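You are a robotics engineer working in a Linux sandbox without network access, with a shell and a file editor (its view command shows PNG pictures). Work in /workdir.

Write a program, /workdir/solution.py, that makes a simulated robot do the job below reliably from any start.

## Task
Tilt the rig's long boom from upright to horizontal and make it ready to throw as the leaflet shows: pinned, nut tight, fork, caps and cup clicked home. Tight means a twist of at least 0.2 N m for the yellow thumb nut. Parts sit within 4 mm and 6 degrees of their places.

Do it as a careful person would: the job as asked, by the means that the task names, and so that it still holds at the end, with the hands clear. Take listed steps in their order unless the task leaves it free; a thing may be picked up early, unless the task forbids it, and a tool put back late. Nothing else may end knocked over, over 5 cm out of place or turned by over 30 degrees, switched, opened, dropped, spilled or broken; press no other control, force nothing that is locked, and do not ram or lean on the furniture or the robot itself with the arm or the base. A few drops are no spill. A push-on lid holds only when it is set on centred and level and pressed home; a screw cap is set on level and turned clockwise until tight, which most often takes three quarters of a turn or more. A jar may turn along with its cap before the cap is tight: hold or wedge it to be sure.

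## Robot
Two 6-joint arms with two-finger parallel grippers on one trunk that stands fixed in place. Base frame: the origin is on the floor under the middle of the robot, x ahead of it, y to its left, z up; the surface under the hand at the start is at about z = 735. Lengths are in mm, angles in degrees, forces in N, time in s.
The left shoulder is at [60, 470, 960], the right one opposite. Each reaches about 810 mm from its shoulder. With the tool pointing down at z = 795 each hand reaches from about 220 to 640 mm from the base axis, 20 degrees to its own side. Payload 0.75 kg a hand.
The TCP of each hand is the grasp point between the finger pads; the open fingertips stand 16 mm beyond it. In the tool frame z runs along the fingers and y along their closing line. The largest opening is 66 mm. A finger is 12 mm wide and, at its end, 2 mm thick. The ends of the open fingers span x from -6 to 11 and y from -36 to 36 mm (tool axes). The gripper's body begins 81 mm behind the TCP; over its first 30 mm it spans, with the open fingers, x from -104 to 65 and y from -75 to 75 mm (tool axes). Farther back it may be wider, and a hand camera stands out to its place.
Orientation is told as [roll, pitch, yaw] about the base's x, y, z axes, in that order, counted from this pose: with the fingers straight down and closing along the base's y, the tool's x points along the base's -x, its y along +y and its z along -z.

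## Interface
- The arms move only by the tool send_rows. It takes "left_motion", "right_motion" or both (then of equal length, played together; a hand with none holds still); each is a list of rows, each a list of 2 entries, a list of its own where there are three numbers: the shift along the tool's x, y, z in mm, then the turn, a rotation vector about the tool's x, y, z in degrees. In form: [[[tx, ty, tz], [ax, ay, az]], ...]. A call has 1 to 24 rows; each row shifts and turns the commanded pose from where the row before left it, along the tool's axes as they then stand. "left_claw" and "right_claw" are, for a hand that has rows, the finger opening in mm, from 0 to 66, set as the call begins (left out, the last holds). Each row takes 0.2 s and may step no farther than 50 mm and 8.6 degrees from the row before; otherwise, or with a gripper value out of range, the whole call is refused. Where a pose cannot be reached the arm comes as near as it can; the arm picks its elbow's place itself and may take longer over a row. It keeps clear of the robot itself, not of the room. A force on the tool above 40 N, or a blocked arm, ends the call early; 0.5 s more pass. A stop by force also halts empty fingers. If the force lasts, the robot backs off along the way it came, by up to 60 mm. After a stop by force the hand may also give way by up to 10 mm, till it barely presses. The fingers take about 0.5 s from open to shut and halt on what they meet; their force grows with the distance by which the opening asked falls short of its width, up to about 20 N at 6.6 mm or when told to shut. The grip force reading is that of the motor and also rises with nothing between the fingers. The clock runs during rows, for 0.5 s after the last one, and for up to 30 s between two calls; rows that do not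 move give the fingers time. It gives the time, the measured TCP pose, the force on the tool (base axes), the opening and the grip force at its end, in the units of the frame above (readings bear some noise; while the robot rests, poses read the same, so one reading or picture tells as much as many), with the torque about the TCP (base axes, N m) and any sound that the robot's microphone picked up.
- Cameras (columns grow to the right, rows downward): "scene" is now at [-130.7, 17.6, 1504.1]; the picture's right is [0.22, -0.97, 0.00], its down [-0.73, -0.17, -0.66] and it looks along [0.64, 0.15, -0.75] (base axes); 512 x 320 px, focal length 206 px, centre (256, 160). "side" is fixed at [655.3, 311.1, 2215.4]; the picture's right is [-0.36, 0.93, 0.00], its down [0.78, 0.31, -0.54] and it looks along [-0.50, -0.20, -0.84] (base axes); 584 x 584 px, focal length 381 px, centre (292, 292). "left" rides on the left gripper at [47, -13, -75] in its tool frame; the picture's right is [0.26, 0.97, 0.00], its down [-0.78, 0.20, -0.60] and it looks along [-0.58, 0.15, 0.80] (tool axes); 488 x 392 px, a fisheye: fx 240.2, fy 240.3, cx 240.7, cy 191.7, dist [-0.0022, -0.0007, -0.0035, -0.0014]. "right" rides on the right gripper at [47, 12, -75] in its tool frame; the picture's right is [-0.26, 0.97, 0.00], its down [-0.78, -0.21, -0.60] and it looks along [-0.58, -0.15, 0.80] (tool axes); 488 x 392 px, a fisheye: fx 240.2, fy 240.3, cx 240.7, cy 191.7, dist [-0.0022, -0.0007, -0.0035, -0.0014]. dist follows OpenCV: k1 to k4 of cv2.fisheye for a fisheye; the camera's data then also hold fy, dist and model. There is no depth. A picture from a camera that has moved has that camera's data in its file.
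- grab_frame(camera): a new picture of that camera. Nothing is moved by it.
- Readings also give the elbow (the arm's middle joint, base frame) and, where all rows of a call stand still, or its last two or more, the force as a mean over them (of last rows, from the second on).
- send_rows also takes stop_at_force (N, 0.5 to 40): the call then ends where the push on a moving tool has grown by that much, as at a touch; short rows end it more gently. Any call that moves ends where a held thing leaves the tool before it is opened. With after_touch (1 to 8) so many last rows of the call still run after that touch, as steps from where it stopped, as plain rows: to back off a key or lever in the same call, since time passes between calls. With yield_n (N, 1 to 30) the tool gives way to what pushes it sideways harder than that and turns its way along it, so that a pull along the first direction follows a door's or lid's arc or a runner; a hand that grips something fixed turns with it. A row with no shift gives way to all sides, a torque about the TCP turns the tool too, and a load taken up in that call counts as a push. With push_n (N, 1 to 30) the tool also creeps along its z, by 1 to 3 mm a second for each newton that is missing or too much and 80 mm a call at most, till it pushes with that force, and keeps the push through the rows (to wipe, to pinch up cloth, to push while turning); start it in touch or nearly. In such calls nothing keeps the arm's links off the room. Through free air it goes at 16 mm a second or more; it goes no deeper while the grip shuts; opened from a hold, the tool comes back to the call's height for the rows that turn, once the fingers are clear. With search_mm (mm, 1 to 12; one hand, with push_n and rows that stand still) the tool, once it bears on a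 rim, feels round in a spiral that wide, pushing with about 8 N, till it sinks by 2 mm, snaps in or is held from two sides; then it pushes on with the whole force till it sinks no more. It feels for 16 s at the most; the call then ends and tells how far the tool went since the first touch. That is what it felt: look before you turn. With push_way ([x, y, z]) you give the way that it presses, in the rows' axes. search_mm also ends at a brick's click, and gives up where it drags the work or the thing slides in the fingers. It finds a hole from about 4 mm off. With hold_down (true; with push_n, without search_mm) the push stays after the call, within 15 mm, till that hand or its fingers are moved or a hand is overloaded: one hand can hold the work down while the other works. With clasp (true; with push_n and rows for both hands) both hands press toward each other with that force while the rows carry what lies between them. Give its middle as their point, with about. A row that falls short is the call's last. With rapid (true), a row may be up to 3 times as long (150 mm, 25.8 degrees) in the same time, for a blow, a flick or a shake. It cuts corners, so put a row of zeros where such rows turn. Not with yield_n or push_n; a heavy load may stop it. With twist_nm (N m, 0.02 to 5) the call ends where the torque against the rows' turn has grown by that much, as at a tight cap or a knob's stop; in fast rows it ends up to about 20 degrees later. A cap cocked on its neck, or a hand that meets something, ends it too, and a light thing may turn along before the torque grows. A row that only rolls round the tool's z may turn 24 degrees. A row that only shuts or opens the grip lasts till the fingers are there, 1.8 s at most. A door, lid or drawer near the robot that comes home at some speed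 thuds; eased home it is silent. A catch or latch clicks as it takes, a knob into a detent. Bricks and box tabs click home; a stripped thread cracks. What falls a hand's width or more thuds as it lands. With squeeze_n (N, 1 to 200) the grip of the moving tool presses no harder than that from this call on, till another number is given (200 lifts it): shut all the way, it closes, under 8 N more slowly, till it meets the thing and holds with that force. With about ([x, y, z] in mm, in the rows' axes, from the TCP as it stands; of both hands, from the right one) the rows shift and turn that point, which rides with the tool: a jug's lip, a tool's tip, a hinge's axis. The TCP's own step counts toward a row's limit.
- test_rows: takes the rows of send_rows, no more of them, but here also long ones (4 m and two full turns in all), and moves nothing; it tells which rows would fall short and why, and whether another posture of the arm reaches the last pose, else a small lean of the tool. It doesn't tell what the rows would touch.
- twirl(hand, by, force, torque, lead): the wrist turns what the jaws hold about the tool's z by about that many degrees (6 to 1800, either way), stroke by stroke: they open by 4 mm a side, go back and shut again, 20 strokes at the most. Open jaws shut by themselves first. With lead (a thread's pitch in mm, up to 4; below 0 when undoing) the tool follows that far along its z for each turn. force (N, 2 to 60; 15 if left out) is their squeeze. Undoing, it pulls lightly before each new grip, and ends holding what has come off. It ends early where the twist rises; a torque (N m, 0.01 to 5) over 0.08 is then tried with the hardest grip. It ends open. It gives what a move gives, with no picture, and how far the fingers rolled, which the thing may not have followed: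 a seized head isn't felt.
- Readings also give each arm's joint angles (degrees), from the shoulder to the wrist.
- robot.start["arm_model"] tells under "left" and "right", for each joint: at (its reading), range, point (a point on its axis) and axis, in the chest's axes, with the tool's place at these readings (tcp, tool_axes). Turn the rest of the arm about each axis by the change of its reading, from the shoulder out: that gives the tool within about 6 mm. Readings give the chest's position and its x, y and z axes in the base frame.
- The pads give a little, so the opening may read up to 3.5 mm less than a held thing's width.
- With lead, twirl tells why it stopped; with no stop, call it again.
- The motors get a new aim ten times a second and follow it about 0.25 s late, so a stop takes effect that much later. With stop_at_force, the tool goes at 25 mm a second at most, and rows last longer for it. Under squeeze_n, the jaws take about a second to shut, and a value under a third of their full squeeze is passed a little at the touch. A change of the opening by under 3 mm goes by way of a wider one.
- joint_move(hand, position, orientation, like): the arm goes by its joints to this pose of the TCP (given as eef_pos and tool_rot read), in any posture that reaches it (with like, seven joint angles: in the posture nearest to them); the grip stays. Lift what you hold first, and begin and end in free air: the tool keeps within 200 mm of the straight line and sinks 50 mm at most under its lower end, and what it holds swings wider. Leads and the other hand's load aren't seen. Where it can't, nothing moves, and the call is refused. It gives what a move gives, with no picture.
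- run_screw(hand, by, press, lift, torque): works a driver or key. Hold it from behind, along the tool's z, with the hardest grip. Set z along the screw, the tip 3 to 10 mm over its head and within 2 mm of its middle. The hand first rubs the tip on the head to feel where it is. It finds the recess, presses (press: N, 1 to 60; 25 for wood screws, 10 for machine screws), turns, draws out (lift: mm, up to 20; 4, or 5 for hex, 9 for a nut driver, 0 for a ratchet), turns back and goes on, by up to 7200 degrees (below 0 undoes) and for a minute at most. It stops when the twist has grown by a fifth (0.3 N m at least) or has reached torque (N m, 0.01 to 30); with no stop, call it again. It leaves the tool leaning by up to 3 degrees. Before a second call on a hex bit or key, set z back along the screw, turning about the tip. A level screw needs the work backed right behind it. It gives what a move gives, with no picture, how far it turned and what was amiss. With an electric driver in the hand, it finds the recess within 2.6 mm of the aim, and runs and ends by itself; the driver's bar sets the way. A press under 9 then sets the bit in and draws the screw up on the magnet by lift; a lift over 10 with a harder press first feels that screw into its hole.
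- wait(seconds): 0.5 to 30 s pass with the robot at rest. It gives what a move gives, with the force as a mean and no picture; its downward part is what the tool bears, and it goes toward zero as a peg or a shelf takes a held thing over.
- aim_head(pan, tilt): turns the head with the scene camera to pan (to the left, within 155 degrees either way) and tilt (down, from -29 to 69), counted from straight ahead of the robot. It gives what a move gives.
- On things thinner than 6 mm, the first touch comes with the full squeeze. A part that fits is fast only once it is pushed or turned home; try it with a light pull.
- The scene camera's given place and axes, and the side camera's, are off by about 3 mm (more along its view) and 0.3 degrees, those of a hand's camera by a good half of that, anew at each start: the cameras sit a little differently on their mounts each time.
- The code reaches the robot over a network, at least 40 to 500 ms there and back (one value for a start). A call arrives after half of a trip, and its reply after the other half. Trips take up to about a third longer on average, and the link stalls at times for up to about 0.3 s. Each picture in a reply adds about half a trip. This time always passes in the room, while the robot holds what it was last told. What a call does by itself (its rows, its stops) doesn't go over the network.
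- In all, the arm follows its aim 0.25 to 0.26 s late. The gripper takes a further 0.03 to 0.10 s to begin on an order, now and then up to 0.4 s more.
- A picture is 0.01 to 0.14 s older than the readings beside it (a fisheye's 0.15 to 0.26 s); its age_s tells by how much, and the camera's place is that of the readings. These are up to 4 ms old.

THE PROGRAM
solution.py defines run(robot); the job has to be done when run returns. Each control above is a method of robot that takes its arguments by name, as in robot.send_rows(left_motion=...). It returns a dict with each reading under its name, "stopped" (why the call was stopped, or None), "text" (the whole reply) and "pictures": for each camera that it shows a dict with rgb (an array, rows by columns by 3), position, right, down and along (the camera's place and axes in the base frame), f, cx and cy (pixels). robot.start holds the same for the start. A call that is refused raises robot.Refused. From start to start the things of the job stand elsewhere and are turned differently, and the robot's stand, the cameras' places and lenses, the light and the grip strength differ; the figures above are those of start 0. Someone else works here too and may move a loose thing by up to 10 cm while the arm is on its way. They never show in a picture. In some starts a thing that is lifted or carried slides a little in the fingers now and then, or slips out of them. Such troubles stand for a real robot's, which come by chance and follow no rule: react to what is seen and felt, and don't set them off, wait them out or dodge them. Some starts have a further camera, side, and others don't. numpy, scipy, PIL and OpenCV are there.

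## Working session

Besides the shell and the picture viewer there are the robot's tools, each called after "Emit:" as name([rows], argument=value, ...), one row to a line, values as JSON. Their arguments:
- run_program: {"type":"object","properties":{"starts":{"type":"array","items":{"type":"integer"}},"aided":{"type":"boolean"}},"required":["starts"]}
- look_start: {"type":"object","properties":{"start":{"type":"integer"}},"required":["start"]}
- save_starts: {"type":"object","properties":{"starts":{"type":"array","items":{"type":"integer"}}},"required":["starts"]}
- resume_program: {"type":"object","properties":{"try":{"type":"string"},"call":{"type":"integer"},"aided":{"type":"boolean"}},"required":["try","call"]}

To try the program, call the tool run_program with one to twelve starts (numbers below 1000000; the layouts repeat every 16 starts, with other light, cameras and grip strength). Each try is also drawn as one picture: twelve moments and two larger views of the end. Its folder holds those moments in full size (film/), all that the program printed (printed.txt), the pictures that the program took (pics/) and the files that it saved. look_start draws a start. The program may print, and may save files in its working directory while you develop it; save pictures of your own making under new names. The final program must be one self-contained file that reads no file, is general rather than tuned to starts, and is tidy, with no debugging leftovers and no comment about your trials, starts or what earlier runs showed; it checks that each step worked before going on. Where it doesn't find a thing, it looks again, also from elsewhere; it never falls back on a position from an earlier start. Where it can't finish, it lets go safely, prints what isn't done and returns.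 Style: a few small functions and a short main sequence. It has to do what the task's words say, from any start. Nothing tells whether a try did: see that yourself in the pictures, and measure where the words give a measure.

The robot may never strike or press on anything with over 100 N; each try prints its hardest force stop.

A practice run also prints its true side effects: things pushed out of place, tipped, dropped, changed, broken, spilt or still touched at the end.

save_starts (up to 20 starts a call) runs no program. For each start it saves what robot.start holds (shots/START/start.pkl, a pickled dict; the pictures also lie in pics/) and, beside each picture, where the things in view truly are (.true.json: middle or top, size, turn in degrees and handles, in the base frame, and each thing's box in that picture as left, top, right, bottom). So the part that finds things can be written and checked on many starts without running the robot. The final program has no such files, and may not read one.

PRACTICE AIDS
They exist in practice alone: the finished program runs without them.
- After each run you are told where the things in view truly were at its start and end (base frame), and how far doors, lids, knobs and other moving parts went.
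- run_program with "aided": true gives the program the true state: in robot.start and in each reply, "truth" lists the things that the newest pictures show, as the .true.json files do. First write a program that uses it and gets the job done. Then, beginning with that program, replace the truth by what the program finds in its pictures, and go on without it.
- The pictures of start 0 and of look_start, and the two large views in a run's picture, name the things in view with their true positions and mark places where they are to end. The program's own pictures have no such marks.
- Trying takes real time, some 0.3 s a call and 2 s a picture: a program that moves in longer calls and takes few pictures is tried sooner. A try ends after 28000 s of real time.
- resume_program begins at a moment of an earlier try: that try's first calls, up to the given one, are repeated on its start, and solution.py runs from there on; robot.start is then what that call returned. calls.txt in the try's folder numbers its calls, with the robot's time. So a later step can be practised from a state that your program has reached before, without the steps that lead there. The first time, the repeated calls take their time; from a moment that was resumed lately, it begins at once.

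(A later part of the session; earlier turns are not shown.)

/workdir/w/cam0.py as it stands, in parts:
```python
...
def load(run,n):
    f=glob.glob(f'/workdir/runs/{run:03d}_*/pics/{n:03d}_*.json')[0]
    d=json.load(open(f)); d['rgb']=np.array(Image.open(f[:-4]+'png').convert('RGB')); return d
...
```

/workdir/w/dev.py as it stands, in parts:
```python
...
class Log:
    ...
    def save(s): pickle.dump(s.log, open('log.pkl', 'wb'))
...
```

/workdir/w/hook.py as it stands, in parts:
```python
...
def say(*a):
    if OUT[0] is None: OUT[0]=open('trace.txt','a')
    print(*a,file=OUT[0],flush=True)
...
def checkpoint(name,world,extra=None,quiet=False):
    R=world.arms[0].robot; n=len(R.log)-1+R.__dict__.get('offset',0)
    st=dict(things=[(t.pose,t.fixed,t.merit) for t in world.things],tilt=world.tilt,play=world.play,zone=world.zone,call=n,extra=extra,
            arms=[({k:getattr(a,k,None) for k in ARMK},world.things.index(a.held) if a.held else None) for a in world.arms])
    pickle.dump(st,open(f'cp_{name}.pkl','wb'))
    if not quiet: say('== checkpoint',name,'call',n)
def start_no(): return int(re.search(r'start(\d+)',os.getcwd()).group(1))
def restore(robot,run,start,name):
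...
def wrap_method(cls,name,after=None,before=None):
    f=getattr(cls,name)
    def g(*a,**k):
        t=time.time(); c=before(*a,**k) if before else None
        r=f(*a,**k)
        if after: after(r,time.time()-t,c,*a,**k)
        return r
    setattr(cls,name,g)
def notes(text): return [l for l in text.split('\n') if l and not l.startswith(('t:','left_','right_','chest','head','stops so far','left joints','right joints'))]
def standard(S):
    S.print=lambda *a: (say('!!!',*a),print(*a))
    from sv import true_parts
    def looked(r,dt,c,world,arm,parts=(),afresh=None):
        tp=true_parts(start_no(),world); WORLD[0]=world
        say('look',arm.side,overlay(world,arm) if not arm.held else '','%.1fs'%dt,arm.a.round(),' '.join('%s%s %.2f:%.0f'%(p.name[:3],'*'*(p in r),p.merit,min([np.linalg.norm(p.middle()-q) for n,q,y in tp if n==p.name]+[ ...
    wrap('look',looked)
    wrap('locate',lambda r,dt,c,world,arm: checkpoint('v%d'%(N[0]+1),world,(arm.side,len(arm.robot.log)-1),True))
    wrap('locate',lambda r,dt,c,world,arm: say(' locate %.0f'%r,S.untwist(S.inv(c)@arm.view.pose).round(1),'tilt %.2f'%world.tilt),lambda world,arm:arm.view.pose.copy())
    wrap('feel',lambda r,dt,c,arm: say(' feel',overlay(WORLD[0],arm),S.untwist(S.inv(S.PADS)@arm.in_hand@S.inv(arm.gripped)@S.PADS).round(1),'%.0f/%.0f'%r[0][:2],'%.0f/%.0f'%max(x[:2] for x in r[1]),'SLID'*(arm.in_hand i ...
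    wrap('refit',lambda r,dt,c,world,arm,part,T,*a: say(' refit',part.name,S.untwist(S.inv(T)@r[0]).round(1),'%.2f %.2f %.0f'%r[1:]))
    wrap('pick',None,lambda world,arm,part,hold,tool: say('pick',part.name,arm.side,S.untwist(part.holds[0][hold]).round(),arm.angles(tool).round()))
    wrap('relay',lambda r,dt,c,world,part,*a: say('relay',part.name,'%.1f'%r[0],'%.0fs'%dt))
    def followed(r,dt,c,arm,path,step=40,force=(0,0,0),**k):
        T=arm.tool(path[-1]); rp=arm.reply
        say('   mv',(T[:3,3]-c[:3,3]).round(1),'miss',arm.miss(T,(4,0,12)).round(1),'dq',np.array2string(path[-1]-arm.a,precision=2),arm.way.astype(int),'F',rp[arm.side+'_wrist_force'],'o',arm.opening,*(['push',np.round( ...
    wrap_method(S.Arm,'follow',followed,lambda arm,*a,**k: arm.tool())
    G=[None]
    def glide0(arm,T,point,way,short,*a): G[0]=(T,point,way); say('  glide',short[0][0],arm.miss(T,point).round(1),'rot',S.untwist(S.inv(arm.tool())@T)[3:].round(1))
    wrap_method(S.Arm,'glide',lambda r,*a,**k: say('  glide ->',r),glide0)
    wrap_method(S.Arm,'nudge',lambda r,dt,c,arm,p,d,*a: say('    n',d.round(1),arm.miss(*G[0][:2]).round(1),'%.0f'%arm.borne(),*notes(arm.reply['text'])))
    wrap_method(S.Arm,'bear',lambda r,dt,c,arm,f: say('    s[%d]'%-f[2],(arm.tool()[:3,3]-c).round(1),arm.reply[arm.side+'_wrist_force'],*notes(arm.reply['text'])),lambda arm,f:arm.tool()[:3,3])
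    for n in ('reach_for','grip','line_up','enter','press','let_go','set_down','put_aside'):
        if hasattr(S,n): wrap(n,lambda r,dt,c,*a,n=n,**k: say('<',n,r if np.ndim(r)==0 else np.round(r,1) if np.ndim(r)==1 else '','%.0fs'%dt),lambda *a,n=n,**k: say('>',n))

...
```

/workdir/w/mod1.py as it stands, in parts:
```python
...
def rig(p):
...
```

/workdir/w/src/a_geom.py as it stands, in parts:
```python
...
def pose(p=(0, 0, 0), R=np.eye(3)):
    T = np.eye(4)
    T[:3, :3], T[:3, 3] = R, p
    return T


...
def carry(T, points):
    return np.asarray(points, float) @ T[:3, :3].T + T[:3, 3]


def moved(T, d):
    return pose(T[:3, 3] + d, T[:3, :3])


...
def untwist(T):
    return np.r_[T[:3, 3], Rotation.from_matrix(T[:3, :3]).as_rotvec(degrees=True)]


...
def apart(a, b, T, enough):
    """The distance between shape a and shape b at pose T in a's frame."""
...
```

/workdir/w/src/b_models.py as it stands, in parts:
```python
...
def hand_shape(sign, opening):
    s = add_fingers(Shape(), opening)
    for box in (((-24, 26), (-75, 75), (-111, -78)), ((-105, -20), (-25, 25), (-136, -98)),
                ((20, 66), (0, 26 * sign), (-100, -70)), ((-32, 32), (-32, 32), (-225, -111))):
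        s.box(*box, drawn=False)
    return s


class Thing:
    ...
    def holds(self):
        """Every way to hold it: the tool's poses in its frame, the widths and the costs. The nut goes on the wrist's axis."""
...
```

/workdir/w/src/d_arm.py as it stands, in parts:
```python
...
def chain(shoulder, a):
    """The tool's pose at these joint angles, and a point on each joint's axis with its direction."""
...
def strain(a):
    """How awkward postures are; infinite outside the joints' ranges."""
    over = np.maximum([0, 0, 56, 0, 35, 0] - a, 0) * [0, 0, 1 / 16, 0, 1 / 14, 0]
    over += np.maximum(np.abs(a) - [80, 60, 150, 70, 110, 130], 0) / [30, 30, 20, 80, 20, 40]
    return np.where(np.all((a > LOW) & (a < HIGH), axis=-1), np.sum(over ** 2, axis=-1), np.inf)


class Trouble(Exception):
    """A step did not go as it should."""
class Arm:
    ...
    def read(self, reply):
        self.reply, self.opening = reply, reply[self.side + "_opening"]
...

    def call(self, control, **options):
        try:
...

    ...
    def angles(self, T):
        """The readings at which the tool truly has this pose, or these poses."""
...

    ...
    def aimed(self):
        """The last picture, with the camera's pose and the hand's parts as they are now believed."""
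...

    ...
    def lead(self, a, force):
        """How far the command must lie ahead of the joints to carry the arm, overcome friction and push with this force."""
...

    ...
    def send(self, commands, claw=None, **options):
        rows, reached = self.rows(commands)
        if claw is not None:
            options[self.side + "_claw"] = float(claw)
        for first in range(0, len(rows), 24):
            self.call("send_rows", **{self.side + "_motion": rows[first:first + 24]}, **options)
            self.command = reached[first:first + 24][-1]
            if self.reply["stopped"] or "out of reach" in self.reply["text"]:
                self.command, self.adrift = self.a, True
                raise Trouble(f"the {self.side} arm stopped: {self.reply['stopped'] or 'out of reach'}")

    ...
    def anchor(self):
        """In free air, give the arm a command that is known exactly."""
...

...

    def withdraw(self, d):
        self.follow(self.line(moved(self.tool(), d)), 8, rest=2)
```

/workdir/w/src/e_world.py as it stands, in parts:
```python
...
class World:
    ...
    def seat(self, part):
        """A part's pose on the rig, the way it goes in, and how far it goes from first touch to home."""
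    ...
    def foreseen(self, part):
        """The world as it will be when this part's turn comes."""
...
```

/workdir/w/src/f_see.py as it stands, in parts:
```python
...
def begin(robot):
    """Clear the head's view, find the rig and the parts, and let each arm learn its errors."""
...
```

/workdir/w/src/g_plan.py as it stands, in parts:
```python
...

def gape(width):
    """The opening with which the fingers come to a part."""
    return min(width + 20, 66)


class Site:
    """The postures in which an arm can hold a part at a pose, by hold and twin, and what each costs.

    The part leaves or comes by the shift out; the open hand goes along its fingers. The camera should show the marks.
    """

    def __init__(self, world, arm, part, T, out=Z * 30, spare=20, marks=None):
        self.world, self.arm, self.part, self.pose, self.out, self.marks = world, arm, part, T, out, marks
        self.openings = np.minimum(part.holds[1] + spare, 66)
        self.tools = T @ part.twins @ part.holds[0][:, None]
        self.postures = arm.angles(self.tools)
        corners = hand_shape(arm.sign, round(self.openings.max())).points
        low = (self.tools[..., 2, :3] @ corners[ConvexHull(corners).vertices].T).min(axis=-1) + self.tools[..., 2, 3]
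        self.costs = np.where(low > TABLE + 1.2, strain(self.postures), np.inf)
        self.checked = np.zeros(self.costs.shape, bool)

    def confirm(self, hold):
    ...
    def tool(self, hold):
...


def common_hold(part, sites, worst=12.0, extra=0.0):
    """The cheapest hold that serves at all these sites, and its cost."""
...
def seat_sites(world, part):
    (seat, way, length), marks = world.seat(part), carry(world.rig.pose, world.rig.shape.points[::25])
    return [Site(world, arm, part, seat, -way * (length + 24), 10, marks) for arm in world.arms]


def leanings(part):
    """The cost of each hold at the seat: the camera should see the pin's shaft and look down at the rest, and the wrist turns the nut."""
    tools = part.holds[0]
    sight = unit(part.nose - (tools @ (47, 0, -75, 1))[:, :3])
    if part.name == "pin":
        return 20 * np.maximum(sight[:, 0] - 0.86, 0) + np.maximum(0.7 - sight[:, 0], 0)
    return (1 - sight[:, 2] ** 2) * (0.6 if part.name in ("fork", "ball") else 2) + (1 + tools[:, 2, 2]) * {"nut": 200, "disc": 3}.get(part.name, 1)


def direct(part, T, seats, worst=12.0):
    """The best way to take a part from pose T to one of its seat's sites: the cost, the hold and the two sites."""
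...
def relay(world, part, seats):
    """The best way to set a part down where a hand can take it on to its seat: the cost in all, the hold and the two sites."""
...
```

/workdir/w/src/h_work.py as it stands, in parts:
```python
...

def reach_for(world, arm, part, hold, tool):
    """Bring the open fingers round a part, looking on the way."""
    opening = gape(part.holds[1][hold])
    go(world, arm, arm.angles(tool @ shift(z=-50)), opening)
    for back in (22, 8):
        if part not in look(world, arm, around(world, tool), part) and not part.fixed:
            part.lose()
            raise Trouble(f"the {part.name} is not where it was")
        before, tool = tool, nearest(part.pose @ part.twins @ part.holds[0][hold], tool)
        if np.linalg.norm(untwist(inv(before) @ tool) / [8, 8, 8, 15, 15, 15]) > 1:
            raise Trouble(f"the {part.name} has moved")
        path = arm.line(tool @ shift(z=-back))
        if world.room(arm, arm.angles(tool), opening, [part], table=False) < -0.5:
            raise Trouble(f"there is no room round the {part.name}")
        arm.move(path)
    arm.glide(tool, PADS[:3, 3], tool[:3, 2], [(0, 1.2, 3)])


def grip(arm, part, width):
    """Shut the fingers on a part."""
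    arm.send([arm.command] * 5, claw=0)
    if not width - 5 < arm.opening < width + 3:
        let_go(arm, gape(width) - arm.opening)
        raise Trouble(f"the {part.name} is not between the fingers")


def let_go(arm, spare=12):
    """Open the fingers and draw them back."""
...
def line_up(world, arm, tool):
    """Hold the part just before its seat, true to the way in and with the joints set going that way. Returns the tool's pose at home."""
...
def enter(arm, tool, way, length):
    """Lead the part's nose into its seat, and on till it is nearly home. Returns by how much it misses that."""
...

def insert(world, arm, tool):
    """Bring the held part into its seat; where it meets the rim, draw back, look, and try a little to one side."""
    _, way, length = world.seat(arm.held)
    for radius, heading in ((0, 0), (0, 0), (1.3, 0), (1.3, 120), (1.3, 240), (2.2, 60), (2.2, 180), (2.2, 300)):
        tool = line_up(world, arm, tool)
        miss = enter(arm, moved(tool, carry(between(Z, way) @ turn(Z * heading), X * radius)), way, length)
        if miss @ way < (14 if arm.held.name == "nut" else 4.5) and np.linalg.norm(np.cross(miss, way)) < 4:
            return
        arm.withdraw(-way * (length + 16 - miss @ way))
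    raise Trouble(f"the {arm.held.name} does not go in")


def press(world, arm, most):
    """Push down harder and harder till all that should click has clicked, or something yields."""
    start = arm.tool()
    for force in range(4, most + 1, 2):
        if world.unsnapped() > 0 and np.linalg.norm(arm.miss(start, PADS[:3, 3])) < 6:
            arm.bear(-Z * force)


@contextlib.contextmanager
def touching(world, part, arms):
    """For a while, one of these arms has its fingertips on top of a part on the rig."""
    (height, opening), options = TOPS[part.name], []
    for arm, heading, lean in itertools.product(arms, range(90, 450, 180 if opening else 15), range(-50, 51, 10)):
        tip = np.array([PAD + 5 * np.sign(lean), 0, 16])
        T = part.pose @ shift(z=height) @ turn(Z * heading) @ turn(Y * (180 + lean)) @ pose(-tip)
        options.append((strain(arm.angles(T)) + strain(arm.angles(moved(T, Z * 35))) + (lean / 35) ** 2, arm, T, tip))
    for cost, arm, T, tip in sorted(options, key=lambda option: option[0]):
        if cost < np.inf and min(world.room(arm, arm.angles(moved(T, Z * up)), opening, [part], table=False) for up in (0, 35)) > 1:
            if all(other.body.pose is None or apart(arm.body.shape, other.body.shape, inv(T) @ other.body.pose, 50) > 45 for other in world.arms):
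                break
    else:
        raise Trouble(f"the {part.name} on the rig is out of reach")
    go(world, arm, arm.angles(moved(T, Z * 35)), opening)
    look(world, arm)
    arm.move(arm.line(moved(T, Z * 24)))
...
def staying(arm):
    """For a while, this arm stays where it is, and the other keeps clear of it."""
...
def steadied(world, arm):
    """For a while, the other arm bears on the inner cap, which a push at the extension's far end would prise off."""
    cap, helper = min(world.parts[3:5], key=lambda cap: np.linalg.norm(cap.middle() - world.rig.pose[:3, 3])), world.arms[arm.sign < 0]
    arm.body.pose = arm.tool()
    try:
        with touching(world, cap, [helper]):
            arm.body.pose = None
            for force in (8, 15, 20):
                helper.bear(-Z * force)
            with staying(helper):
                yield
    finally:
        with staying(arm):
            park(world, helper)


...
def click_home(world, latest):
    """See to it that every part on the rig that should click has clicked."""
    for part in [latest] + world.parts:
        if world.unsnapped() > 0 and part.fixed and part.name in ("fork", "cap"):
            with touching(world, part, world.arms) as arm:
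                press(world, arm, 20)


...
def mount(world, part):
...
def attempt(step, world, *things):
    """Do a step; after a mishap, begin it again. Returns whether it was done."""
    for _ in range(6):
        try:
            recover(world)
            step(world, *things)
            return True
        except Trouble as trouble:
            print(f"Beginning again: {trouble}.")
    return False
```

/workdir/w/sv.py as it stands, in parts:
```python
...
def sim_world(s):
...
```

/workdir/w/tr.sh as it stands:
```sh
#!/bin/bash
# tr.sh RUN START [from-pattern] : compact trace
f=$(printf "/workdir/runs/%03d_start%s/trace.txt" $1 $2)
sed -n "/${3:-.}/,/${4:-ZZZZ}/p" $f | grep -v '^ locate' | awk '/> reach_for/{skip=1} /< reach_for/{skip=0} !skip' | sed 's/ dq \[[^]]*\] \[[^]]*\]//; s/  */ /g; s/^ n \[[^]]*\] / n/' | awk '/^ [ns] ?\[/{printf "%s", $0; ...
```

View /tmp/m.png

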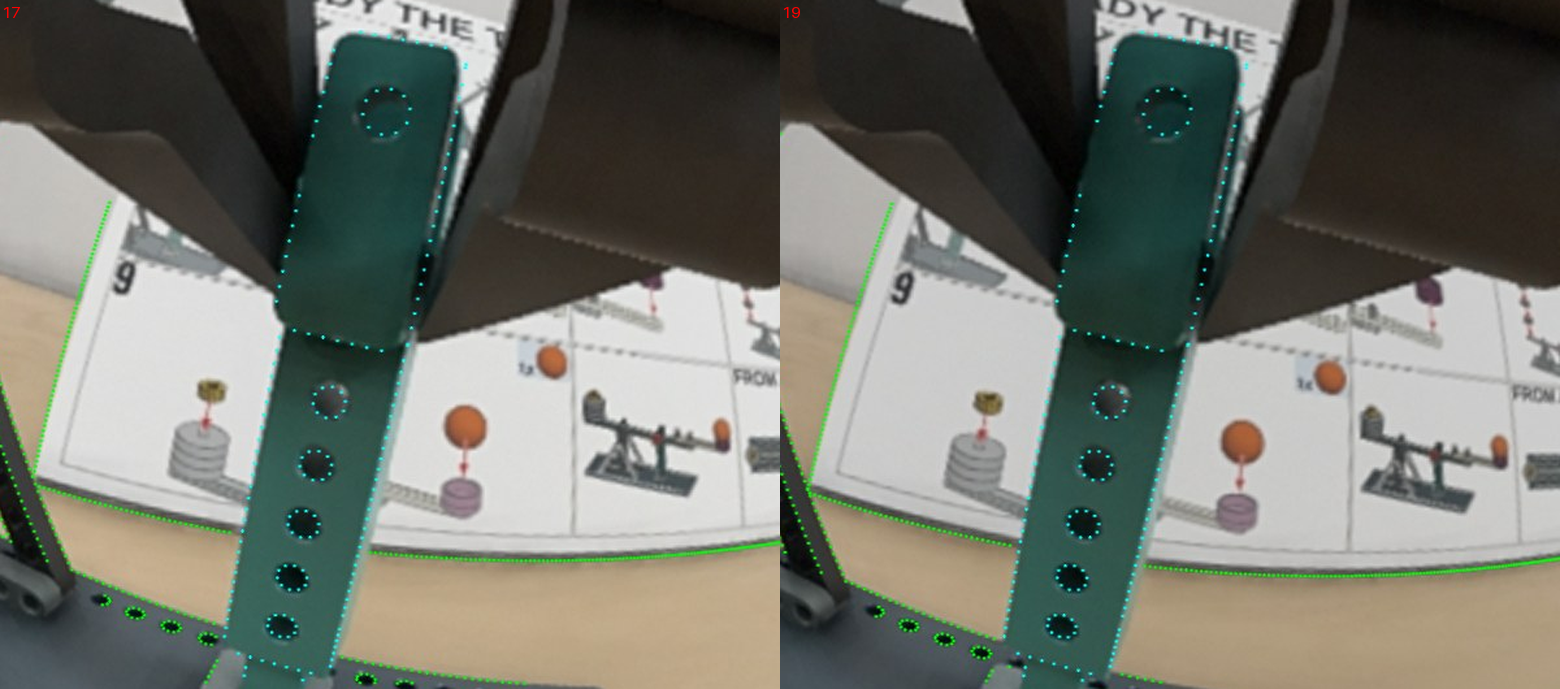

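```bash
cd /workdir/w/src; python - <<'E'
s=open('d_arm.py').read()
s=s.replace('''    def withdraw(self, d):''','''    def seek(self, way, force):
        """Feel round on a rim for the hole in it."""
        along = way @ chain(self.shoulder, self.command)[0][:3, :3]
        self.call("send_rows", **{self.side + "_motion": [[[0, 0, 0], [0, 0, 0]]] * 2}, push_n=force, push_way=along.tolist(), search_mm=4)
        self.command, self.adrift = self.a + self.lead(self.a, 0 * Z), True

    def withdraw(self, d):''')
open('d_arm.py','w').write(s)
s=open('h_work.py').read()
a=s.index('@contextlib.contextmanager\ndef touching('); b=s.index('@contextlib.contextmanager\ndef staying(')
s=s[:a]+'''@contextlib.contextmanager
def holding(world, part, arms):
    """For a while, one of these arms has a part on the rig between its fingers."""
    sites = [Site(world, arm, part, part.pose, 0 * Z, 12) for arm in arms]
    hold, _, site = min(((*common_hold(part, [site], extra=leanings(part)), site) for site in sites), key=lambda plan: plan[1])
    if hold is None:
        raise Trouble(f"the {part.name} on the rig is out of reach")
    reach_for(world, site.arm, part, hold, site.tool(hold), 12)
    grip(site.arm, part, part.holds[1][hold])
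    try:
        yield site.arm
    finally:
        let_go(site.arm)


'''+s[b:]
s=s.replace("with touching(world, cap, [helper]):","with holding(world, cap, [helper]):").replace("for force in (8, 15, 20):","for force in (6, 12, 18):").replace("with touching(world, part, world.arms) as arm:","with holding(world, part, world.arms) as arm:")
s=s.replace('''def reach_for(world, arm, part, hold, tool):''','''def reach_for(world, arm, part, hold, tool, spare=20):''').replace("opening = gape(part.holds[1][hold])","opening = min(part.holds[1][hold] + spare, 66)").replace("let_go(arm, gape(width) - arm.opening)","let_go(arm, width + 12 - arm.opening)")
open('h_work.py','w').write(s)
s=open('g_plan.py').read()
a=s.index('def gape('); b=s.index('class Site')
s=s[:a]+s[b:]
s=s.replace('''    (seat, way, length), marks = world.seat(part), carry(world.rig.pose, world.rig.shape.points[::25])
    return [Site(world, arm, part, seat, -way * (length + 24), 10, marks) for arm in world.arms]''','''    """A part's seat for either arm; the cup's only for the arm at that end, as the other has to steady the extension."""
    (seat, way, length), marks = world.seat(part), carry(world.rig.pose, world.rig.shape.points[::25])
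    arms = sorted(world.arms, key=lambda arm: arm.shoulder @ world.rig.pose[:3, 1])[:1 if part.name == "cup" else 2]
    return [Site(world, arm, part, seat, -way * (length + 24), 10, marks) for arm in arms]''')
open('g_plan.py','w').write(s)
E
cd ..; cat > /tmp/a.py <<'E'
from hook import *
import h_work as S
from sv import *
for s in range(16):
    W=sim_world(s); t=time.time()
    for a in W.arms: a.aimed()
    p=W.parts[5]; L=W.foreseen(p); seats=seat_sites(L,p); l=leanings(p); seat=seats[0]
    c,h,st,g=direct(p,p.pose,seats); o='%.1f'%c
    if c>2.5: o+=' relay %.1f'%relay(W,p,seats)[0]; h=common_hold(p,seats,extra=l)[0]
    seat.arm.body.pose=seat.tool(h); cap=L.parts[3]; hs=Site(L,W.arms[0],cap,cap.pose,0*Z,12); hh,cc=common_hold(cap,[hs],extra=leanings(cap))
    print(s,o,seat.arm.angles(seat.tool(h)).round(),'%.1f'%cc,None if hh is None else (W.arms[0].angles(hs.tool(hh)).round(),untwist(cap.holds[0][hh])[4].round(),apart(W.arms[0].body.shape,seat.arm.body.shape,inv(hs.tool(hh))@seat.tool(h),200).round()))
E
python - < /tmp/a.py; grep -n 'checkpoint' ../runs/019_start2/trace.txt; python -c "
import pickle
print(pickle.load(open('/workdir/runs/019_start5/cp_v17.pkl','rb'))['call'])"; sed -n '80,90p' ../runs/019_start5/calls.txt | cut -c1-150
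```

```text
0 0.9 [ 36.  42.  63. -14.  80. -66.] 1.7 (array([ -44.,   55.,   50.,  -35.,   40., -129.]), np.float64(-135.0), np.float64(11.0))
1 inf relay 0.9 [ 36.  42.  63. -14.  80. -66.] 1.7 (array([ -44.,   55.,   50.,  -35.,   40., -129.]), np.float64(-135.0), np.float64(11.0))
2 1.7 [18. 44. 71. 51. 61. 83.] 1.9 (array([ -37.,   57.,   47.,  -38.,   45., -122.]), np.float64(-135.0), np.float64(97.0))
3 1.2 [  50.   41.   64.  -13.   65. -125.] 0.5 (array([ -40.,   40.,   69.,  -13.,   62., -125.]), np.float64(-165.0), np.float64(23.0))
4 1.3 [ 50.  37.  77. -32.  71. -73.] 0.6 (array([ -44.,   49.,   56.,  -26.,   56., -123.]), np.float64(-150.0), np.float64(9.0))
5 1.1 [ 31.  41.  71.  21.  44. 139.] 1.5 (array([ -33.,   50.,   61.,  -45.,   42., -111.]), np.float64(-135.0), np.float64(93.0))
6 1.0 [ 36.  42.  63. -14.  80. -66.] 1.7 (array([ -44.,   55.,   50.,  -35.,   40., -129.]), np.float64(-135.0), np.float64(11.0))
7 1.0 [ 35.  45.  57.   0.  78. -55.] 1.0 (array([ -37.,   54.,   53.,  -45.,   52., -105.]), np.float64(-135.0), np.float64(36.0))
8 0.9 [ 43.  41.  66. -13.  81. -59.] 0.6 (array([ -44.,   49.,   56.,  -26.,   56., -123.]), np.float64(-150.0), np.float64(7.0))
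9 1.6 [ 34.  33.  85.  22.  37. 140.] 0.6 (array([ -37.,   51.,   53.,  -27.,   60., -117.]), np.float64(-150.0), np.float64(75.0))
10 1.1 [ 31.  41.  71.  21.  44. 139.] 1.5 (array([ -33.,   50.,   61.,  -45.,   42., -111.]), np.float64(-135.0), np.float64(93.0))
11 inf relay 1.2 [ 34.  45.  62.  29.  58. 112.] 0.6 (array([ -37.,   49.,   51.,  -13.,   71., -124.]), np.float64(-165.0), np.float64(64.0))
12 1.1 [ 23.  25.  99.  31.  36. 120.] 1.7 (array([ -44.,   55.,   50.,  -35.,   40., -129.]), np.float64(-135.0), np.float64(94.0))
13 0.9 [ 39.  34.  78. -14.  75. -61.] 1.0 (array([ -45.,   52.,   55.,  -44.,   46., -111.]), np.float64(-135.0), np.float64(12.0))
14 1.2 [ 34.  33.  85.  22.  37. 140.] 0.6 (array([ -37.,   51.,   53.,  -27.,   60., -117.]), np.float64(-150.0), np.float64(75.0))
15 1.2 [ 34.  33.  85.  22.  37. 140.] 0.6 (array([ -37.,   51.,   53.,  -27.,   60., -117.]), np.float64(-150.0), np.float64(75.0))
22:== checkpoint begin call 30
181:== checkpoint p0 call 144
210:== checkpoint boom call 167
326:== checkpoint p1 call 250
389:== checkpoint p2 call 293
450:== checkpoint p3 call 335
513:== checkpoint p4 call 377
87
80 230.1 s send_rows
81 234.8 s send_rows
82 235.9 s wait
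83 236.1 s grab_frame
84 239.0 s send_rows
85 240.8 s send_rows
86 242.0 s wait
87 242.2 s grab_frame
88 244.0 s send_rows
89 245.1 s send_rows
90 246.2 s send_rows
```

```bash
cd /workdir/w/src; python - <<'E'
s=open('g_plan.py').read()
s=s.replace('''        corners = hand_shape(arm.sign, round(self.openings.max())).points
        low = (self.tools[..., 2, :3] @ corners[ConvexHull(corners).vertices].T).min(axis=-1) + self.tools[..., 2, 3]
        self.costs = np.where(low > TABLE + 1.2, strain(self.postures), np.inf)
        self.checked = np.zeros(self.costs.shape, bool)
''','''        self.costs = np.where(T[2, 3] - self.extent(-Z) > TABLE + 1.2, strain(self.postures), np.inf)
        self.checked = np.zeros(self.costs.shape, bool)

    def extent(self, way):
        """How far the hand stands out this way from the part."""
        corners = hand_shape(self.arm.sign, round(self.openings.max())).points
        return (way @ self.tools[..., :3, :3] @ corners[ConvexHull(corners).vertices].T).max(axis=-1) + (self.tools - self.pose)[..., :3, 3] @ way
''')
a=s.index('    """A part\'s seat for either arm'); b=s.index('def leanings')
s=s[:a]+'''    """A part's seat for either arm. The cup's hand has to leave room for the other, which steadies the extension."""
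    (seat, way, length), marks = world.seat(part), carry(world.rig.pose, world.rig.shape.points[::25])
    sites, inward = [Site(world, arm, part, seat, -way * (length + 24), 10, marks) for arm in world.arms], world.rig.pose[:3, 1]
    if part.name == "cup":
        sites = [min(sites, key=lambda site: site.arm.shoulder @ inward)]
        sites[0].costs += np.maximum(sites[0].extent(inward) - 45, 0) / 15
    return sites


'''+s[b:]
open('g_plan.py','w').write(s)
E
cd ..; python - < /tmp/a.py | sed 's/np.float64//g; s/array//'
cat > /workdir/solution.py <<'E'
import sys; sys.path[:0]=['/workdir/w','/workdir/w/src']
from hook import *
import h_work as S
from h_work import *
standard(S)
def run(robot):
    robot=Log(robot)
    try:
        if start_no()==5:
            world,_=restore(robot,19,5,'v17'); arm=world.arms[0]; part=arm.held; arm.reply=robot.start
            seat,way,length=world.seat(part); tool=arm.tool()
            for off in ((0,0,0),(0,2,0),(-2,-1,0)):
                tool=S.line_up(world,arm,tool); nose=carry(arm.in_hand,part.nose)
                miss=S.enter(arm,moved(tool,off),way,length)
                if miss@way>4.5:
                    arm.seek(way,4); say('seek',arm.miss(tool,nose).round(1),arm.reply['t'],arm.reply['left_wrist_force'],arm.reply['stopped'],notes(arm.reply['text']))
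                    arm.send([arm.command]*3); say('rest',arm.miss(tool,nose).round(1),arm.reply['t'],arm.reply['left_wrist_force'],arm.reply['stopped'],notes(arm.reply['text']))
                arm.withdraw(Z*30); arm.anchor(); say('anch',arm.miss(tool,nose).round(1))
    except S.Trouble as e: print('trouble',e)
    finally: robot.save()
E
```

```text
0 1.1 [ 23.  25.  99.  31.  36. 120.] 1.7 (([ -44.,   55.,   50.,  -35.,   40., -129.]), (-135.0), (94.0))
1 inf relay 1.1 [ 23.  25.  99.  31.  36. 120.] 1.7 (([ -44.,   55.,   50.,  -35.,   40., -129.]), (-135.0), (94.0))
2 1.7 [18. 44. 71. 51. 61. 83.] 1.9 (([ -37.,   57.,   47.,  -38.,   45., -122.]), (-135.0), (97.0))
3 1.2 [36. 42. 69. 32. 62. 97.] 0.5 (([ -40.,   40.,   69.,  -13.,   62., -125.]), (-165.0), (56.0))
4 1.3 [26. 42. 67. 29. 82. 64.] 0.6 (([ -44.,   49.,   56.,  -26.,   56., -123.]), (-150.0), (61.0))
5 1.1 [ 31.  41.  71.  21.  44. 139.] 1.5 (([ -33.,   50.,   61.,  -45.,   42., -111.]), (-135.0), (93.0))
6 1.1 [ 23.  25.  99.  31.  36. 120.] 1.7 (([ -44.,   55.,   50.,  -35.,   40., -129.]), (-135.0), (94.0))
7 1.1 [ 29.  28.  93.  27.  35. 130.] 1.0 (([ -37.,   54.,   53.,  -45.,   52., -105.]), (-135.0), (94.0))
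8 1.2 [26. 42. 67. 29. 82. 64.] 0.6 (([ -44.,   49.,   56.,  -26.,   56., -123.]), (-150.0), (61.0))
9 1.6 [ 34.  33.  85.  22.  37. 140.] 0.6 (([ -37.,   51.,   53.,  -27.,   60., -117.]), (-150.0), (75.0))
10 1.1 [ 31.  41.  71.  21.  44. 139.] 1.5 (([ -33.,   50.,   61.,  -45.,   42., -111.]), (-135.0), (93.0))
11 inf relay 1.2 [ 34.  45.  62.  29.  58. 112.] 0.6 (([ -37.,   49.,   51.,  -13.,   71., -124.]), (-165.0), (64.0))
12 1.1 [ 23.  25.  99.  31.  36. 120.] 1.7 (([ -44.,   55.,   50.,  -35.,   40., -129.]), (-135.0), (94.0))
13 1.2 [21. 38. 75. 28. 81. 58.] 1.0 (([ -45.,   52.,   55.,  -44.,   46., -111.]), (-135.0), (81.0))
14 1.2 [ 34.  33.  85.  22.  37. 140.] 0.6 (([ -37.,   51.,   53.,  -27.,   60., -117.]), (-150.0), (75.0))
15 1.2 [ 34.  33.  85.  22.  37. 140.] 0.6 (([ -37.,   51.,   53.,  -27.,   60., -117.]), (-150.0), (75.0))
```

Emit:
resume_program(try="019_start5", call=87)

```text
start 5: the program ran to its end; ended at 288 s after 25 calls; force stops 1, the hardest at 40 N; side effects: rig fork is still touched; picture: runs/020_start5/film.png
truly, at the start (base frame, mm): trigger pin middle [485.0, 131.0, 744.0], turned -164.0 degrees; boom extension middle [357.0, -134.0, 744.0], turned -85.0 degrees; throwing ball middle [514.0, -102.0, 761.0], turned -137.0 degrees; counterweight disc middle [435.0, 328.0, 741.0], turned 118.0 degrees; counterweight disc middle [379.0, 199.0, 741.0], turned 14.0 degrees; counterweight disc middle [449.0, 418.0, 741.0], turned 117.0 degrees; fork post middle [458.0, -173.0, 798.0], turned -172.0 degrees; locking cap middle [486.0, 190.0, 742.0], turned 31.0 degrees; locking cap middle [490.0, 27.0, 742.0], turned 24.0 degrees; ball cup middle [436.0, 17.0, 747.0], turned 102.0 degrees;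 yellow thumb nut middle [533.0, 272.0, 742.0], turned -40.0 degrees; rig boom middle [559.0, 149.0, 875.0], turned to 55.0 degrees (shut -8.0, open 58.0)
truly, at the end (base frame, mm): trigger pin middle [485.0, 131.0, 744.0], turned -164.0 degrees; boom extension middle [357.0, -134.0, 744.0], turned -85.0 degrees; throwing ball middle [514.0, -102.0, 761.0], turned -137.0 degrees; counterweight disc middle [435.0, 328.0, 741.0], turned 118.0 degrees; counterweight disc middle [379.0, 199.0, 741.0], turned 14.0 degrees; counterweight disc middle [449.0, 418.0, 741.0], turned 117.0 degrees; fork post middle [557.0, 74.0, 801.0], turned 88.0 degrees; locking cap middle [490.0, 27.0, 742.0], turned 24.0 degrees; ball cup middle [436.0, 17.0, 747.0], turned 102.0 degrees; rig boom middle [559.0, 149.0, 875.0], turned to 55.0 degrees (shut -8.0, open 58.0); boom leaflet middle [791.0, 1.0, 868.0], turned -76.0 degrees; red lead middle [403.0, -480.0, 738.0]; red plug middle [505.0, -532.0, 742.0], turned -90.0 degrees; red plug middle [505.0, -428.0, 742.0], turned -90.0 degrees; blue plug middle [507.0, -598.0, 742.0], turned -90.0 degrees
truly, parts that move: rig boom turns from -8 (shut) to 58 (open) degrees: 55 at the start, 55 to 55 on the way, 55 at the end
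trouble the left arm stopped: stopped in row 7 (left hand): the force on the tool passed its limit at 40 N (the readings are from after the stop); the commanded pose is now the measured one
```

```bash
cd /workdir; W=900 w/tr.sh 20 5 
```

```text
look left 5.3s [ -50. 47. 76. 81. 40. -111.] 
 feel 1 [-0.1 1. 1.6 -2.7 -1.5 -2.2] 72/4802 73/4803 
 mv [-2.5 2.5 13.7] miss [-0.2 -1. 2. ] F [5.4, -6.4, -5.4] o 17.0
 mv [ -0.2 -1. -10. ] miss [-1.9 1.7 -1.9] F [-2.6, 4.2, 1.6] o 16.8
look left 3.8s [ -50. 47. 77. 81. 41. -112.] 
 feel 2 [-0.1 1. 1.7 -2.6 -1.5 -2.1] 74/4800 74/4798 
 mv [-1.9 1.6 10.3] miss [-0.8 -0.7 -0.1] F [6.4, -6.6, -3.7] o 16.8
 mv [ -0.8 -0.7 -12.1] miss [-0.7 -0.3 -0.5] F [0.1, -0.8, 1.7] o 16.8
look left 3.5s [ -50. 47. 77. 81. 40. -111.] 
 feel 3 [-0.1 1. 1.7 -2.7 -1.6 -2.1] 72/4805 73/4810 
 glide 12.5 [ -0.3 -0.6 -21. ] rot [-0.2 -0.2 -0.2]
 n[ 0. -1.1 -16.8] 3 n[ -0.4 -0. -14.2] 3 n[ -0.1 0.2 -12.7] 3 n[ -0.1 0.5 -12.2] 3 n[ 0. 0.7 -10.8] 4 n[ -1. 1.2 -11.2] 2 n[ -1. 1. -10.6] 4 n[ -1. 1. -10.6] 4 n[ -1.1 1. -10.6] 5 n[ -1.1 1.2 -10.6] 7 n[ -1.2 1.5 -10.6] 8
 glide -> False
< enter [ -1.2 1.5 -10.6] 18s
seek [0.5 0.2 1. ] 284.4 [0.2, 0.5, 1.1] stopped in row 2 (left hand): it sank and bears again, or is held from two sides; the commanded pose is now the measured one ['the left tool went since the first touch: [-4.1, 1.2, -12.1]', 'heard: snap', 'stopped in row 2 (left hand): it sank and bears again, or is held from two sides; the commanded pose is now the measured one']
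rest [ 0.3 -0. 0.9] 285.8 [2.3, 0.0, -1.0] None []
```

```bash
cd /workdir/w/src; python - <<'E'
s=open('d_arm.py').read()
s=s.replace("self.command, self.adrift = self.a + self.lead(self.a, 0 * Z), True","self.command, self.adrift = self.a, True")
open('d_arm.py','w').write(s)
s=open('h_work.py').read()
a=s.index('def insert('); b=s.index('def press(')
s=s[:a]+'''def insert(world, arm, tool):
    """Bring the held part into its seat. Where it meets the rim, feel for the hole; failing that, draw back and look again."""
    (_, way, length), snaps = world.seat(arm.held), arm.snaps
    for _ in range(4):
        tool = line_up(world, arm, tool)
        miss = enter(arm, tool, way, length)
        if miss @ way > 4.5 and arm.snaps <= snaps:
            arm.seek(way, 3)
            miss = arm.miss(tool, carry(arm.in_hand, arm.held.nose))
        if arm.snaps > snaps or (miss @ way < (14 if arm.held.name == "nut" else 4.5) and np.linalg.norm(np.cross(miss, way)) < 5):
            return
        arm.withdraw(-way * (length + 16 - miss @ way))
        arm.anchor()
    raise Trouble(f"the {arm.held.name} does not go in")


'''+s[b:]
open('h_work.py','w').write(s)
s=open('../hook.py').read()
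s=s.replace("    for n in ('reach_for'","    wrap_method(S.Arm,'seek',lambda r,dt,c,arm,*a: say('   seek',arm.miss(*G[0][:2]).round(1),'%.0fs'%(arm.reply['t']-c),arm.reply[arm.side+'_wrist_force'],*[l[:110] for l in notes(arm.reply['text'])]),lambda arm,*a: arm.reply['t'])\n    for n in ('reach_for'")
open('../hook.py','w').write(s)
E
cat > /workdir/solution.py <<'E'
import sys; sys.path[:0]=['/workdir/w','/workdir/w/src']
from hook import *
import h_work as S
standard(S)
def run(robot):
    robot=Log(robot)
    try:
        world,_=restore(robot,19,start_no(),'p4')
        for a in world.arms: a.reply=robot.start
        for k,part in list(enumerate(world.parts))[5:]:
            say('#####',part.name)
            S.mount(world,part)
            checkpoint(f'p{k}',world)
    except S.Trouble as e: print('trouble',e)
    finally: robot.save()
E
```

```text
(no output)
```

Emit:
resume_program(try="019_start2", call=377)

```text
start 2: the program ran to its end; ended at 732 s after 35 calls; force stops 0; side effects: rig cup is still touched; picture: runs/021_start2/film.png
truly, at the start (base frame, mm): trigger pin middle [395.0, -105.0, 744.0], turned 163.0 degrees; boom extension middle [410.0, -382.0, 744.0], turned -52.0 degrees; throwing ball middle [353.0, -181.0, 761.0], turned 94.0 degrees; counterweight disc middle [459.0, 294.0, 741.0], turned -3.0 degrees; counterweight disc middle [603.0, 317.0, 741.0], turned -108.0 degrees; counterweight disc middle [465.0, 173.0, 741.0], turned -71.0 degrees; fork post middle [518.0, -79.0, 790.0], turned -67.0 degrees; locking cap middle [570.0, -252.0, 742.0], turned 46.0 degrees; ball cup middle [485.0, 59.0, 747.0], turned -137.0 degrees; yellow thumb nut middle [356.0, 102.0, 742.0], turned 49.0 degrees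; rig boom middle [559.0, 99.0, 875.0], turned to 55.0 degrees (shut -8.0, open 58.0)
truly, at the end (base frame, mm): trigger pin middle [495.0, -21.0, 744.0], turned 3.0 degrees; boom extension middle [559.0, -92.0, 819.0], turned -90.0 degrees; throwing ball middle [353.0, -181.0, 761.0], turned 94.0 degrees; counterweight disc middle [459.0, 294.0, 741.0], turned -3.0 degrees; counterweight disc middle [603.0, 317.0, 741.0], turned -108.0 degrees; counterweight disc middle [465.0, 173.0, 741.0], turned -71.0 degrees; fork post middle [611.0, 25.0, 760.0], turned -90.0 degrees; locking cap middle [553.0, -51.0, 836.0], turned 8.0 degrees; locking cap middle [495.0, -219.0, 742.0], turned 130.0 degrees; ball cup middle [554.0, -164.0, 881.0], turned -103.0 degrees; yellow thumb nut middle [356.0, 102.0, 742.0], turned 49.0 degrees; rig boom middle [559.0, 77.0, 830.0], turned to -8.0 degrees (shut -8.0, open 58.0); headlamp middle [432.0, 629.0, 750.0], turned -80.0 degrees; red plug middle [505.0, -477.0, 742.0], turned -91.0 degrees; drive motor middle [501.0, 561.0, 752.0], turned -84.0 degrees; receiver block middle [428.0, 695.0, 746.0], turned -86.0 degrees
truly, parts that move: rig boom turns from -8 (shut) to 58 (open) degrees: 55 at the start, -8 to 57.1 on the way, -8 at the end
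trouble the cap is not between the fingers
```

```bash
cd /workdir; cat runs/021_start2/trace.txt | cut -c1-200 | head -50; ls runs/021_start2 runs/021_start2/film
```

```text
##### cup
pick cup right [   9.    0.   17.   -0. -135.   -0.] [  57.   61.   60.  -50.   29. -104.]
> reach_for
   mv [ -81.1  109.2 -118.1] miss [ 2.3 -1.6 -1.1] dq [-0.1   0.24 -0.07 -0.98  0.25  1.19] [ 1  1  1 -1 -1  1] F [1.4, 2.4, 3.3] o 65.9
 locate 330 [ 0.2  0.  -0.1  0.   0.   0. ] tilt -0.09
look right 1 7.5s [ 60.  51.  73. -55.  29. -98.] cup* 1.00:0
   mv [ 19.7   8.4 -19. ] miss [-1.1 -0.1 -1.5] dq [ 0.03 -0.01  0.32 -0.28 -0.32  0.2 ] [-1  1 -1  1  1 -1] F [-5.7, -11.0, 5.0] o 65.9
 locate 382 [-0.   0.2  0.   0.  -0.   0. ] tilt -0.09
look right 2 3.5s [  58.   57.   65.  -52.   30. -100.] cup* 0.91:1
   mv [  7.7   4.  -11.5] miss [-2.1  0.2 -0.9] dq [ 0.21 -0.12  0.53 -0.8  -0.17  1.05] [-1  1 -1  1  1 -1] F [-7.0, -11.5, 4.2] o 65.9
  glide 0 [ 3.1  2.3 -6.5] rot [0.  0.1 0.1]
    n [ 0.6  1.1 -3.3] [ 2.1  0.8 -6.5] 6
    n [ 2.   0.8 -2.1] [ 1.2 -1.1 -5.9] 7
    n [ 1.8  0.8 -2. ] [-0.  -3.3 -5.2] 7
    n [ 1.1  0.5 -1.2] [-0.2 -4.2 -3.6] 7
    n [ 1.   0.4 -1.1] [-0.8 -5.1 -3. ] 7
  glide -> True
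< reach_for None 29s
> grip
< grip None 3s
   mv [ 0.  0. 30.] miss [-0.6  1.1  2.4] dq [ 0.07 -0.32  0.35 -0.43 -0.35  0.66] [-1 -1  1  1  1 -1] F [6.6, 11.9, -6.4] o 44.2
   mv [  77.2 -223.   115.7] miss [4.2 1.9 3.6] dq [-0.2   0.38 -0.96  0.97  0.4  -0.88] [-1  1  1  1 -1  1] F [1.0, 0.8, 2.6] o 44.2
> reach_for
   mv [ 265.5 -479.1 -111.5] miss [ 0.6 -1.6  0.5] dq [-0.11  0.32 -0.79  0.74  0.49 -0.6 ] [-1  1 -1 -1 -1 -1] F [-7.1, 7.3, 2.3] o 26.3
 locate 71 [-0.1  0.   0.1 -0.1  0.1  0.1] tilt -0.11
look left 3 4.0s [ -40.   42.   69.  -28.   30. -135.] 
   mv [ 10.6 -18.6 -19.5] miss [-0.7  0.3  0.2] dq [-0.09 -0.05 -0.19  0.97  0.49 -0.58] [-1  1 -1  1  1 -1] F [-9.6, 8.2, 0.4] o 26.3
 locate 77 [-0.6 -0.4 -0.  -0.1  0.1  0. ] tilt -0.15
look left 4 4.4s [ -41.   48.   62.  -26.   30. -138.] 
   mv [ 3.7 -8.2 -9.9] miss [-0.4 -0.1 -0.6] dq [ 0.01  0.1  -0.16 -0.04  0.3   0.28] [-1  1 -1  1  1 -1] F [-10.1, 9.1, 0.4] o 26.3
  glide 0 [ 2.4 -5.  -6.3] rot [-0.2 -0.2  0.3]
    n [ 0.6 -1.7 -2.4] [ 2.4 -3.2 -3.2] 1
    n [ 1.6 -1.9 -1.8] [ 0.6 -1.5 -0.7] 1
    n [ 0.6 -1.3 -0.7] [0.1 0.  0.1] 1
  glide -> True
< reach_for None 36s
> grip
> let_go
    s[0] [-0.5 -0.1 -0.1] [3.8, -4.8, -0.9]
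   mv [-16.1  27.2  32.1] miss [ 1.1  1.1 -3.1] dq [ 0.11  0.31 -0.08  0.08 -0.04 -0.91] [ 1 -1  1 -1 -1  1] F [10.6, -9.3, -2.4] o 26.8
< let_go None 10s
   mv [-267.6  483.2  112.8] miss [ 1.  -3.5 -1.3] dq [-0.28 -0.16  0.38 -0.68 -0.62 -0.99] [ 1 -1  1  1  1  1] F [6.4, -0.2, 1.6] o 26.8
runs/021_start2:
calls.txt
cp_v1.pkl
cp_v2.pkl
cp_v3.pkl
cp_v4.pkl
film
film.png
log.pkl
o001.jpg
o002.jpg
o003.jpg
o004.jpg
pics
printed.txt
solution.py
trace.txt

runs/021_start2/film:
00_0s.png
01_44s.png
02_79s.png
03_128s.png
04_161s.png
05_209s.png
06_248s.png
07_309s.png
08_385s.png
09_479s.png
10_594s.png
11_732s.png
```

View /workdir/runs/021_start2/film.png

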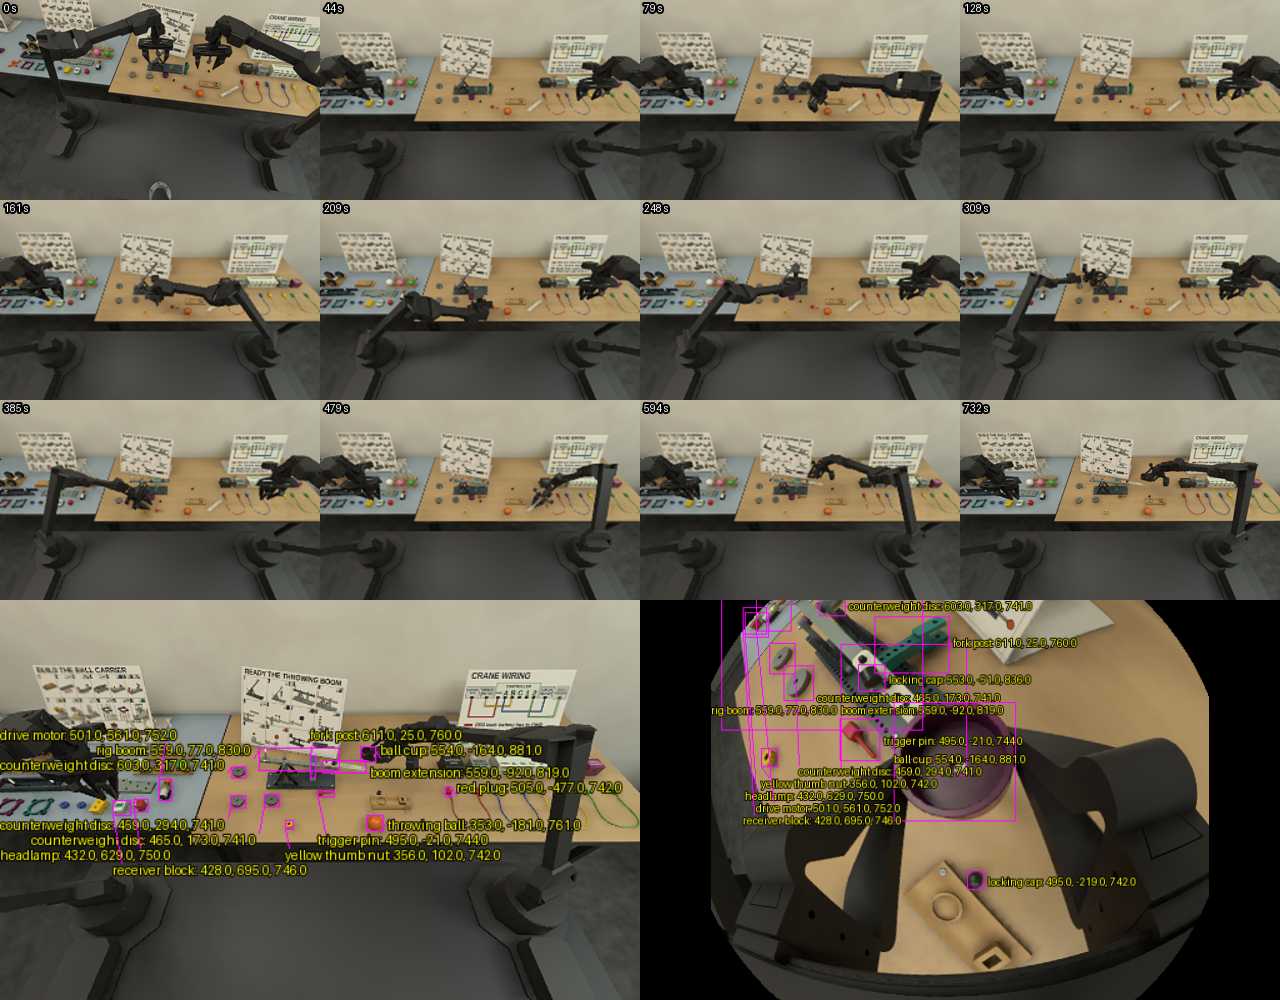

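```bash
cat > /workdir/solution.py <<'E'
import sys; sys.path[:0]=['/workdir/w','/workdir/w/src']
from hook import *
import h_work as S
standard(S)
def run(robot):
    robot=Log(robot)
    try:
        world=S.begin(robot); checkpoint('begin',world)
        use=[0,2,3,4,5,10] if start_no() in (0,3) else [0,1,6,7,8,9]
        for k in use[1:]: S.attempt(S.bring_forward,world,world.parts[k])
        for k in use:
            part=world.parts[k]; say('#####',part.name)
            if not S.attempt(S.mount,world,part): break
            checkpoint(f'p{k}',world)
            if k==0: S.attempt(S.lower_boom,world); checkpoint('boom',world)
    except S.Trouble as e: print('trouble',e)
    finally: robot.save()
E
cd /workdir; sed -i 's/    for _ in range(6):\n        try/XX/' w/src/h_work.py; python - <<'E'
s=open('/workdir/w/src/h_work.py').read()
s=s.replace("    for _ in range(6):\n        try:\n            recover","    for _ in range(3):\n        try:\n            recover")
open('/workdir/w/src/h_work.py','w').write(s)
E
```

```text
(no output)
```

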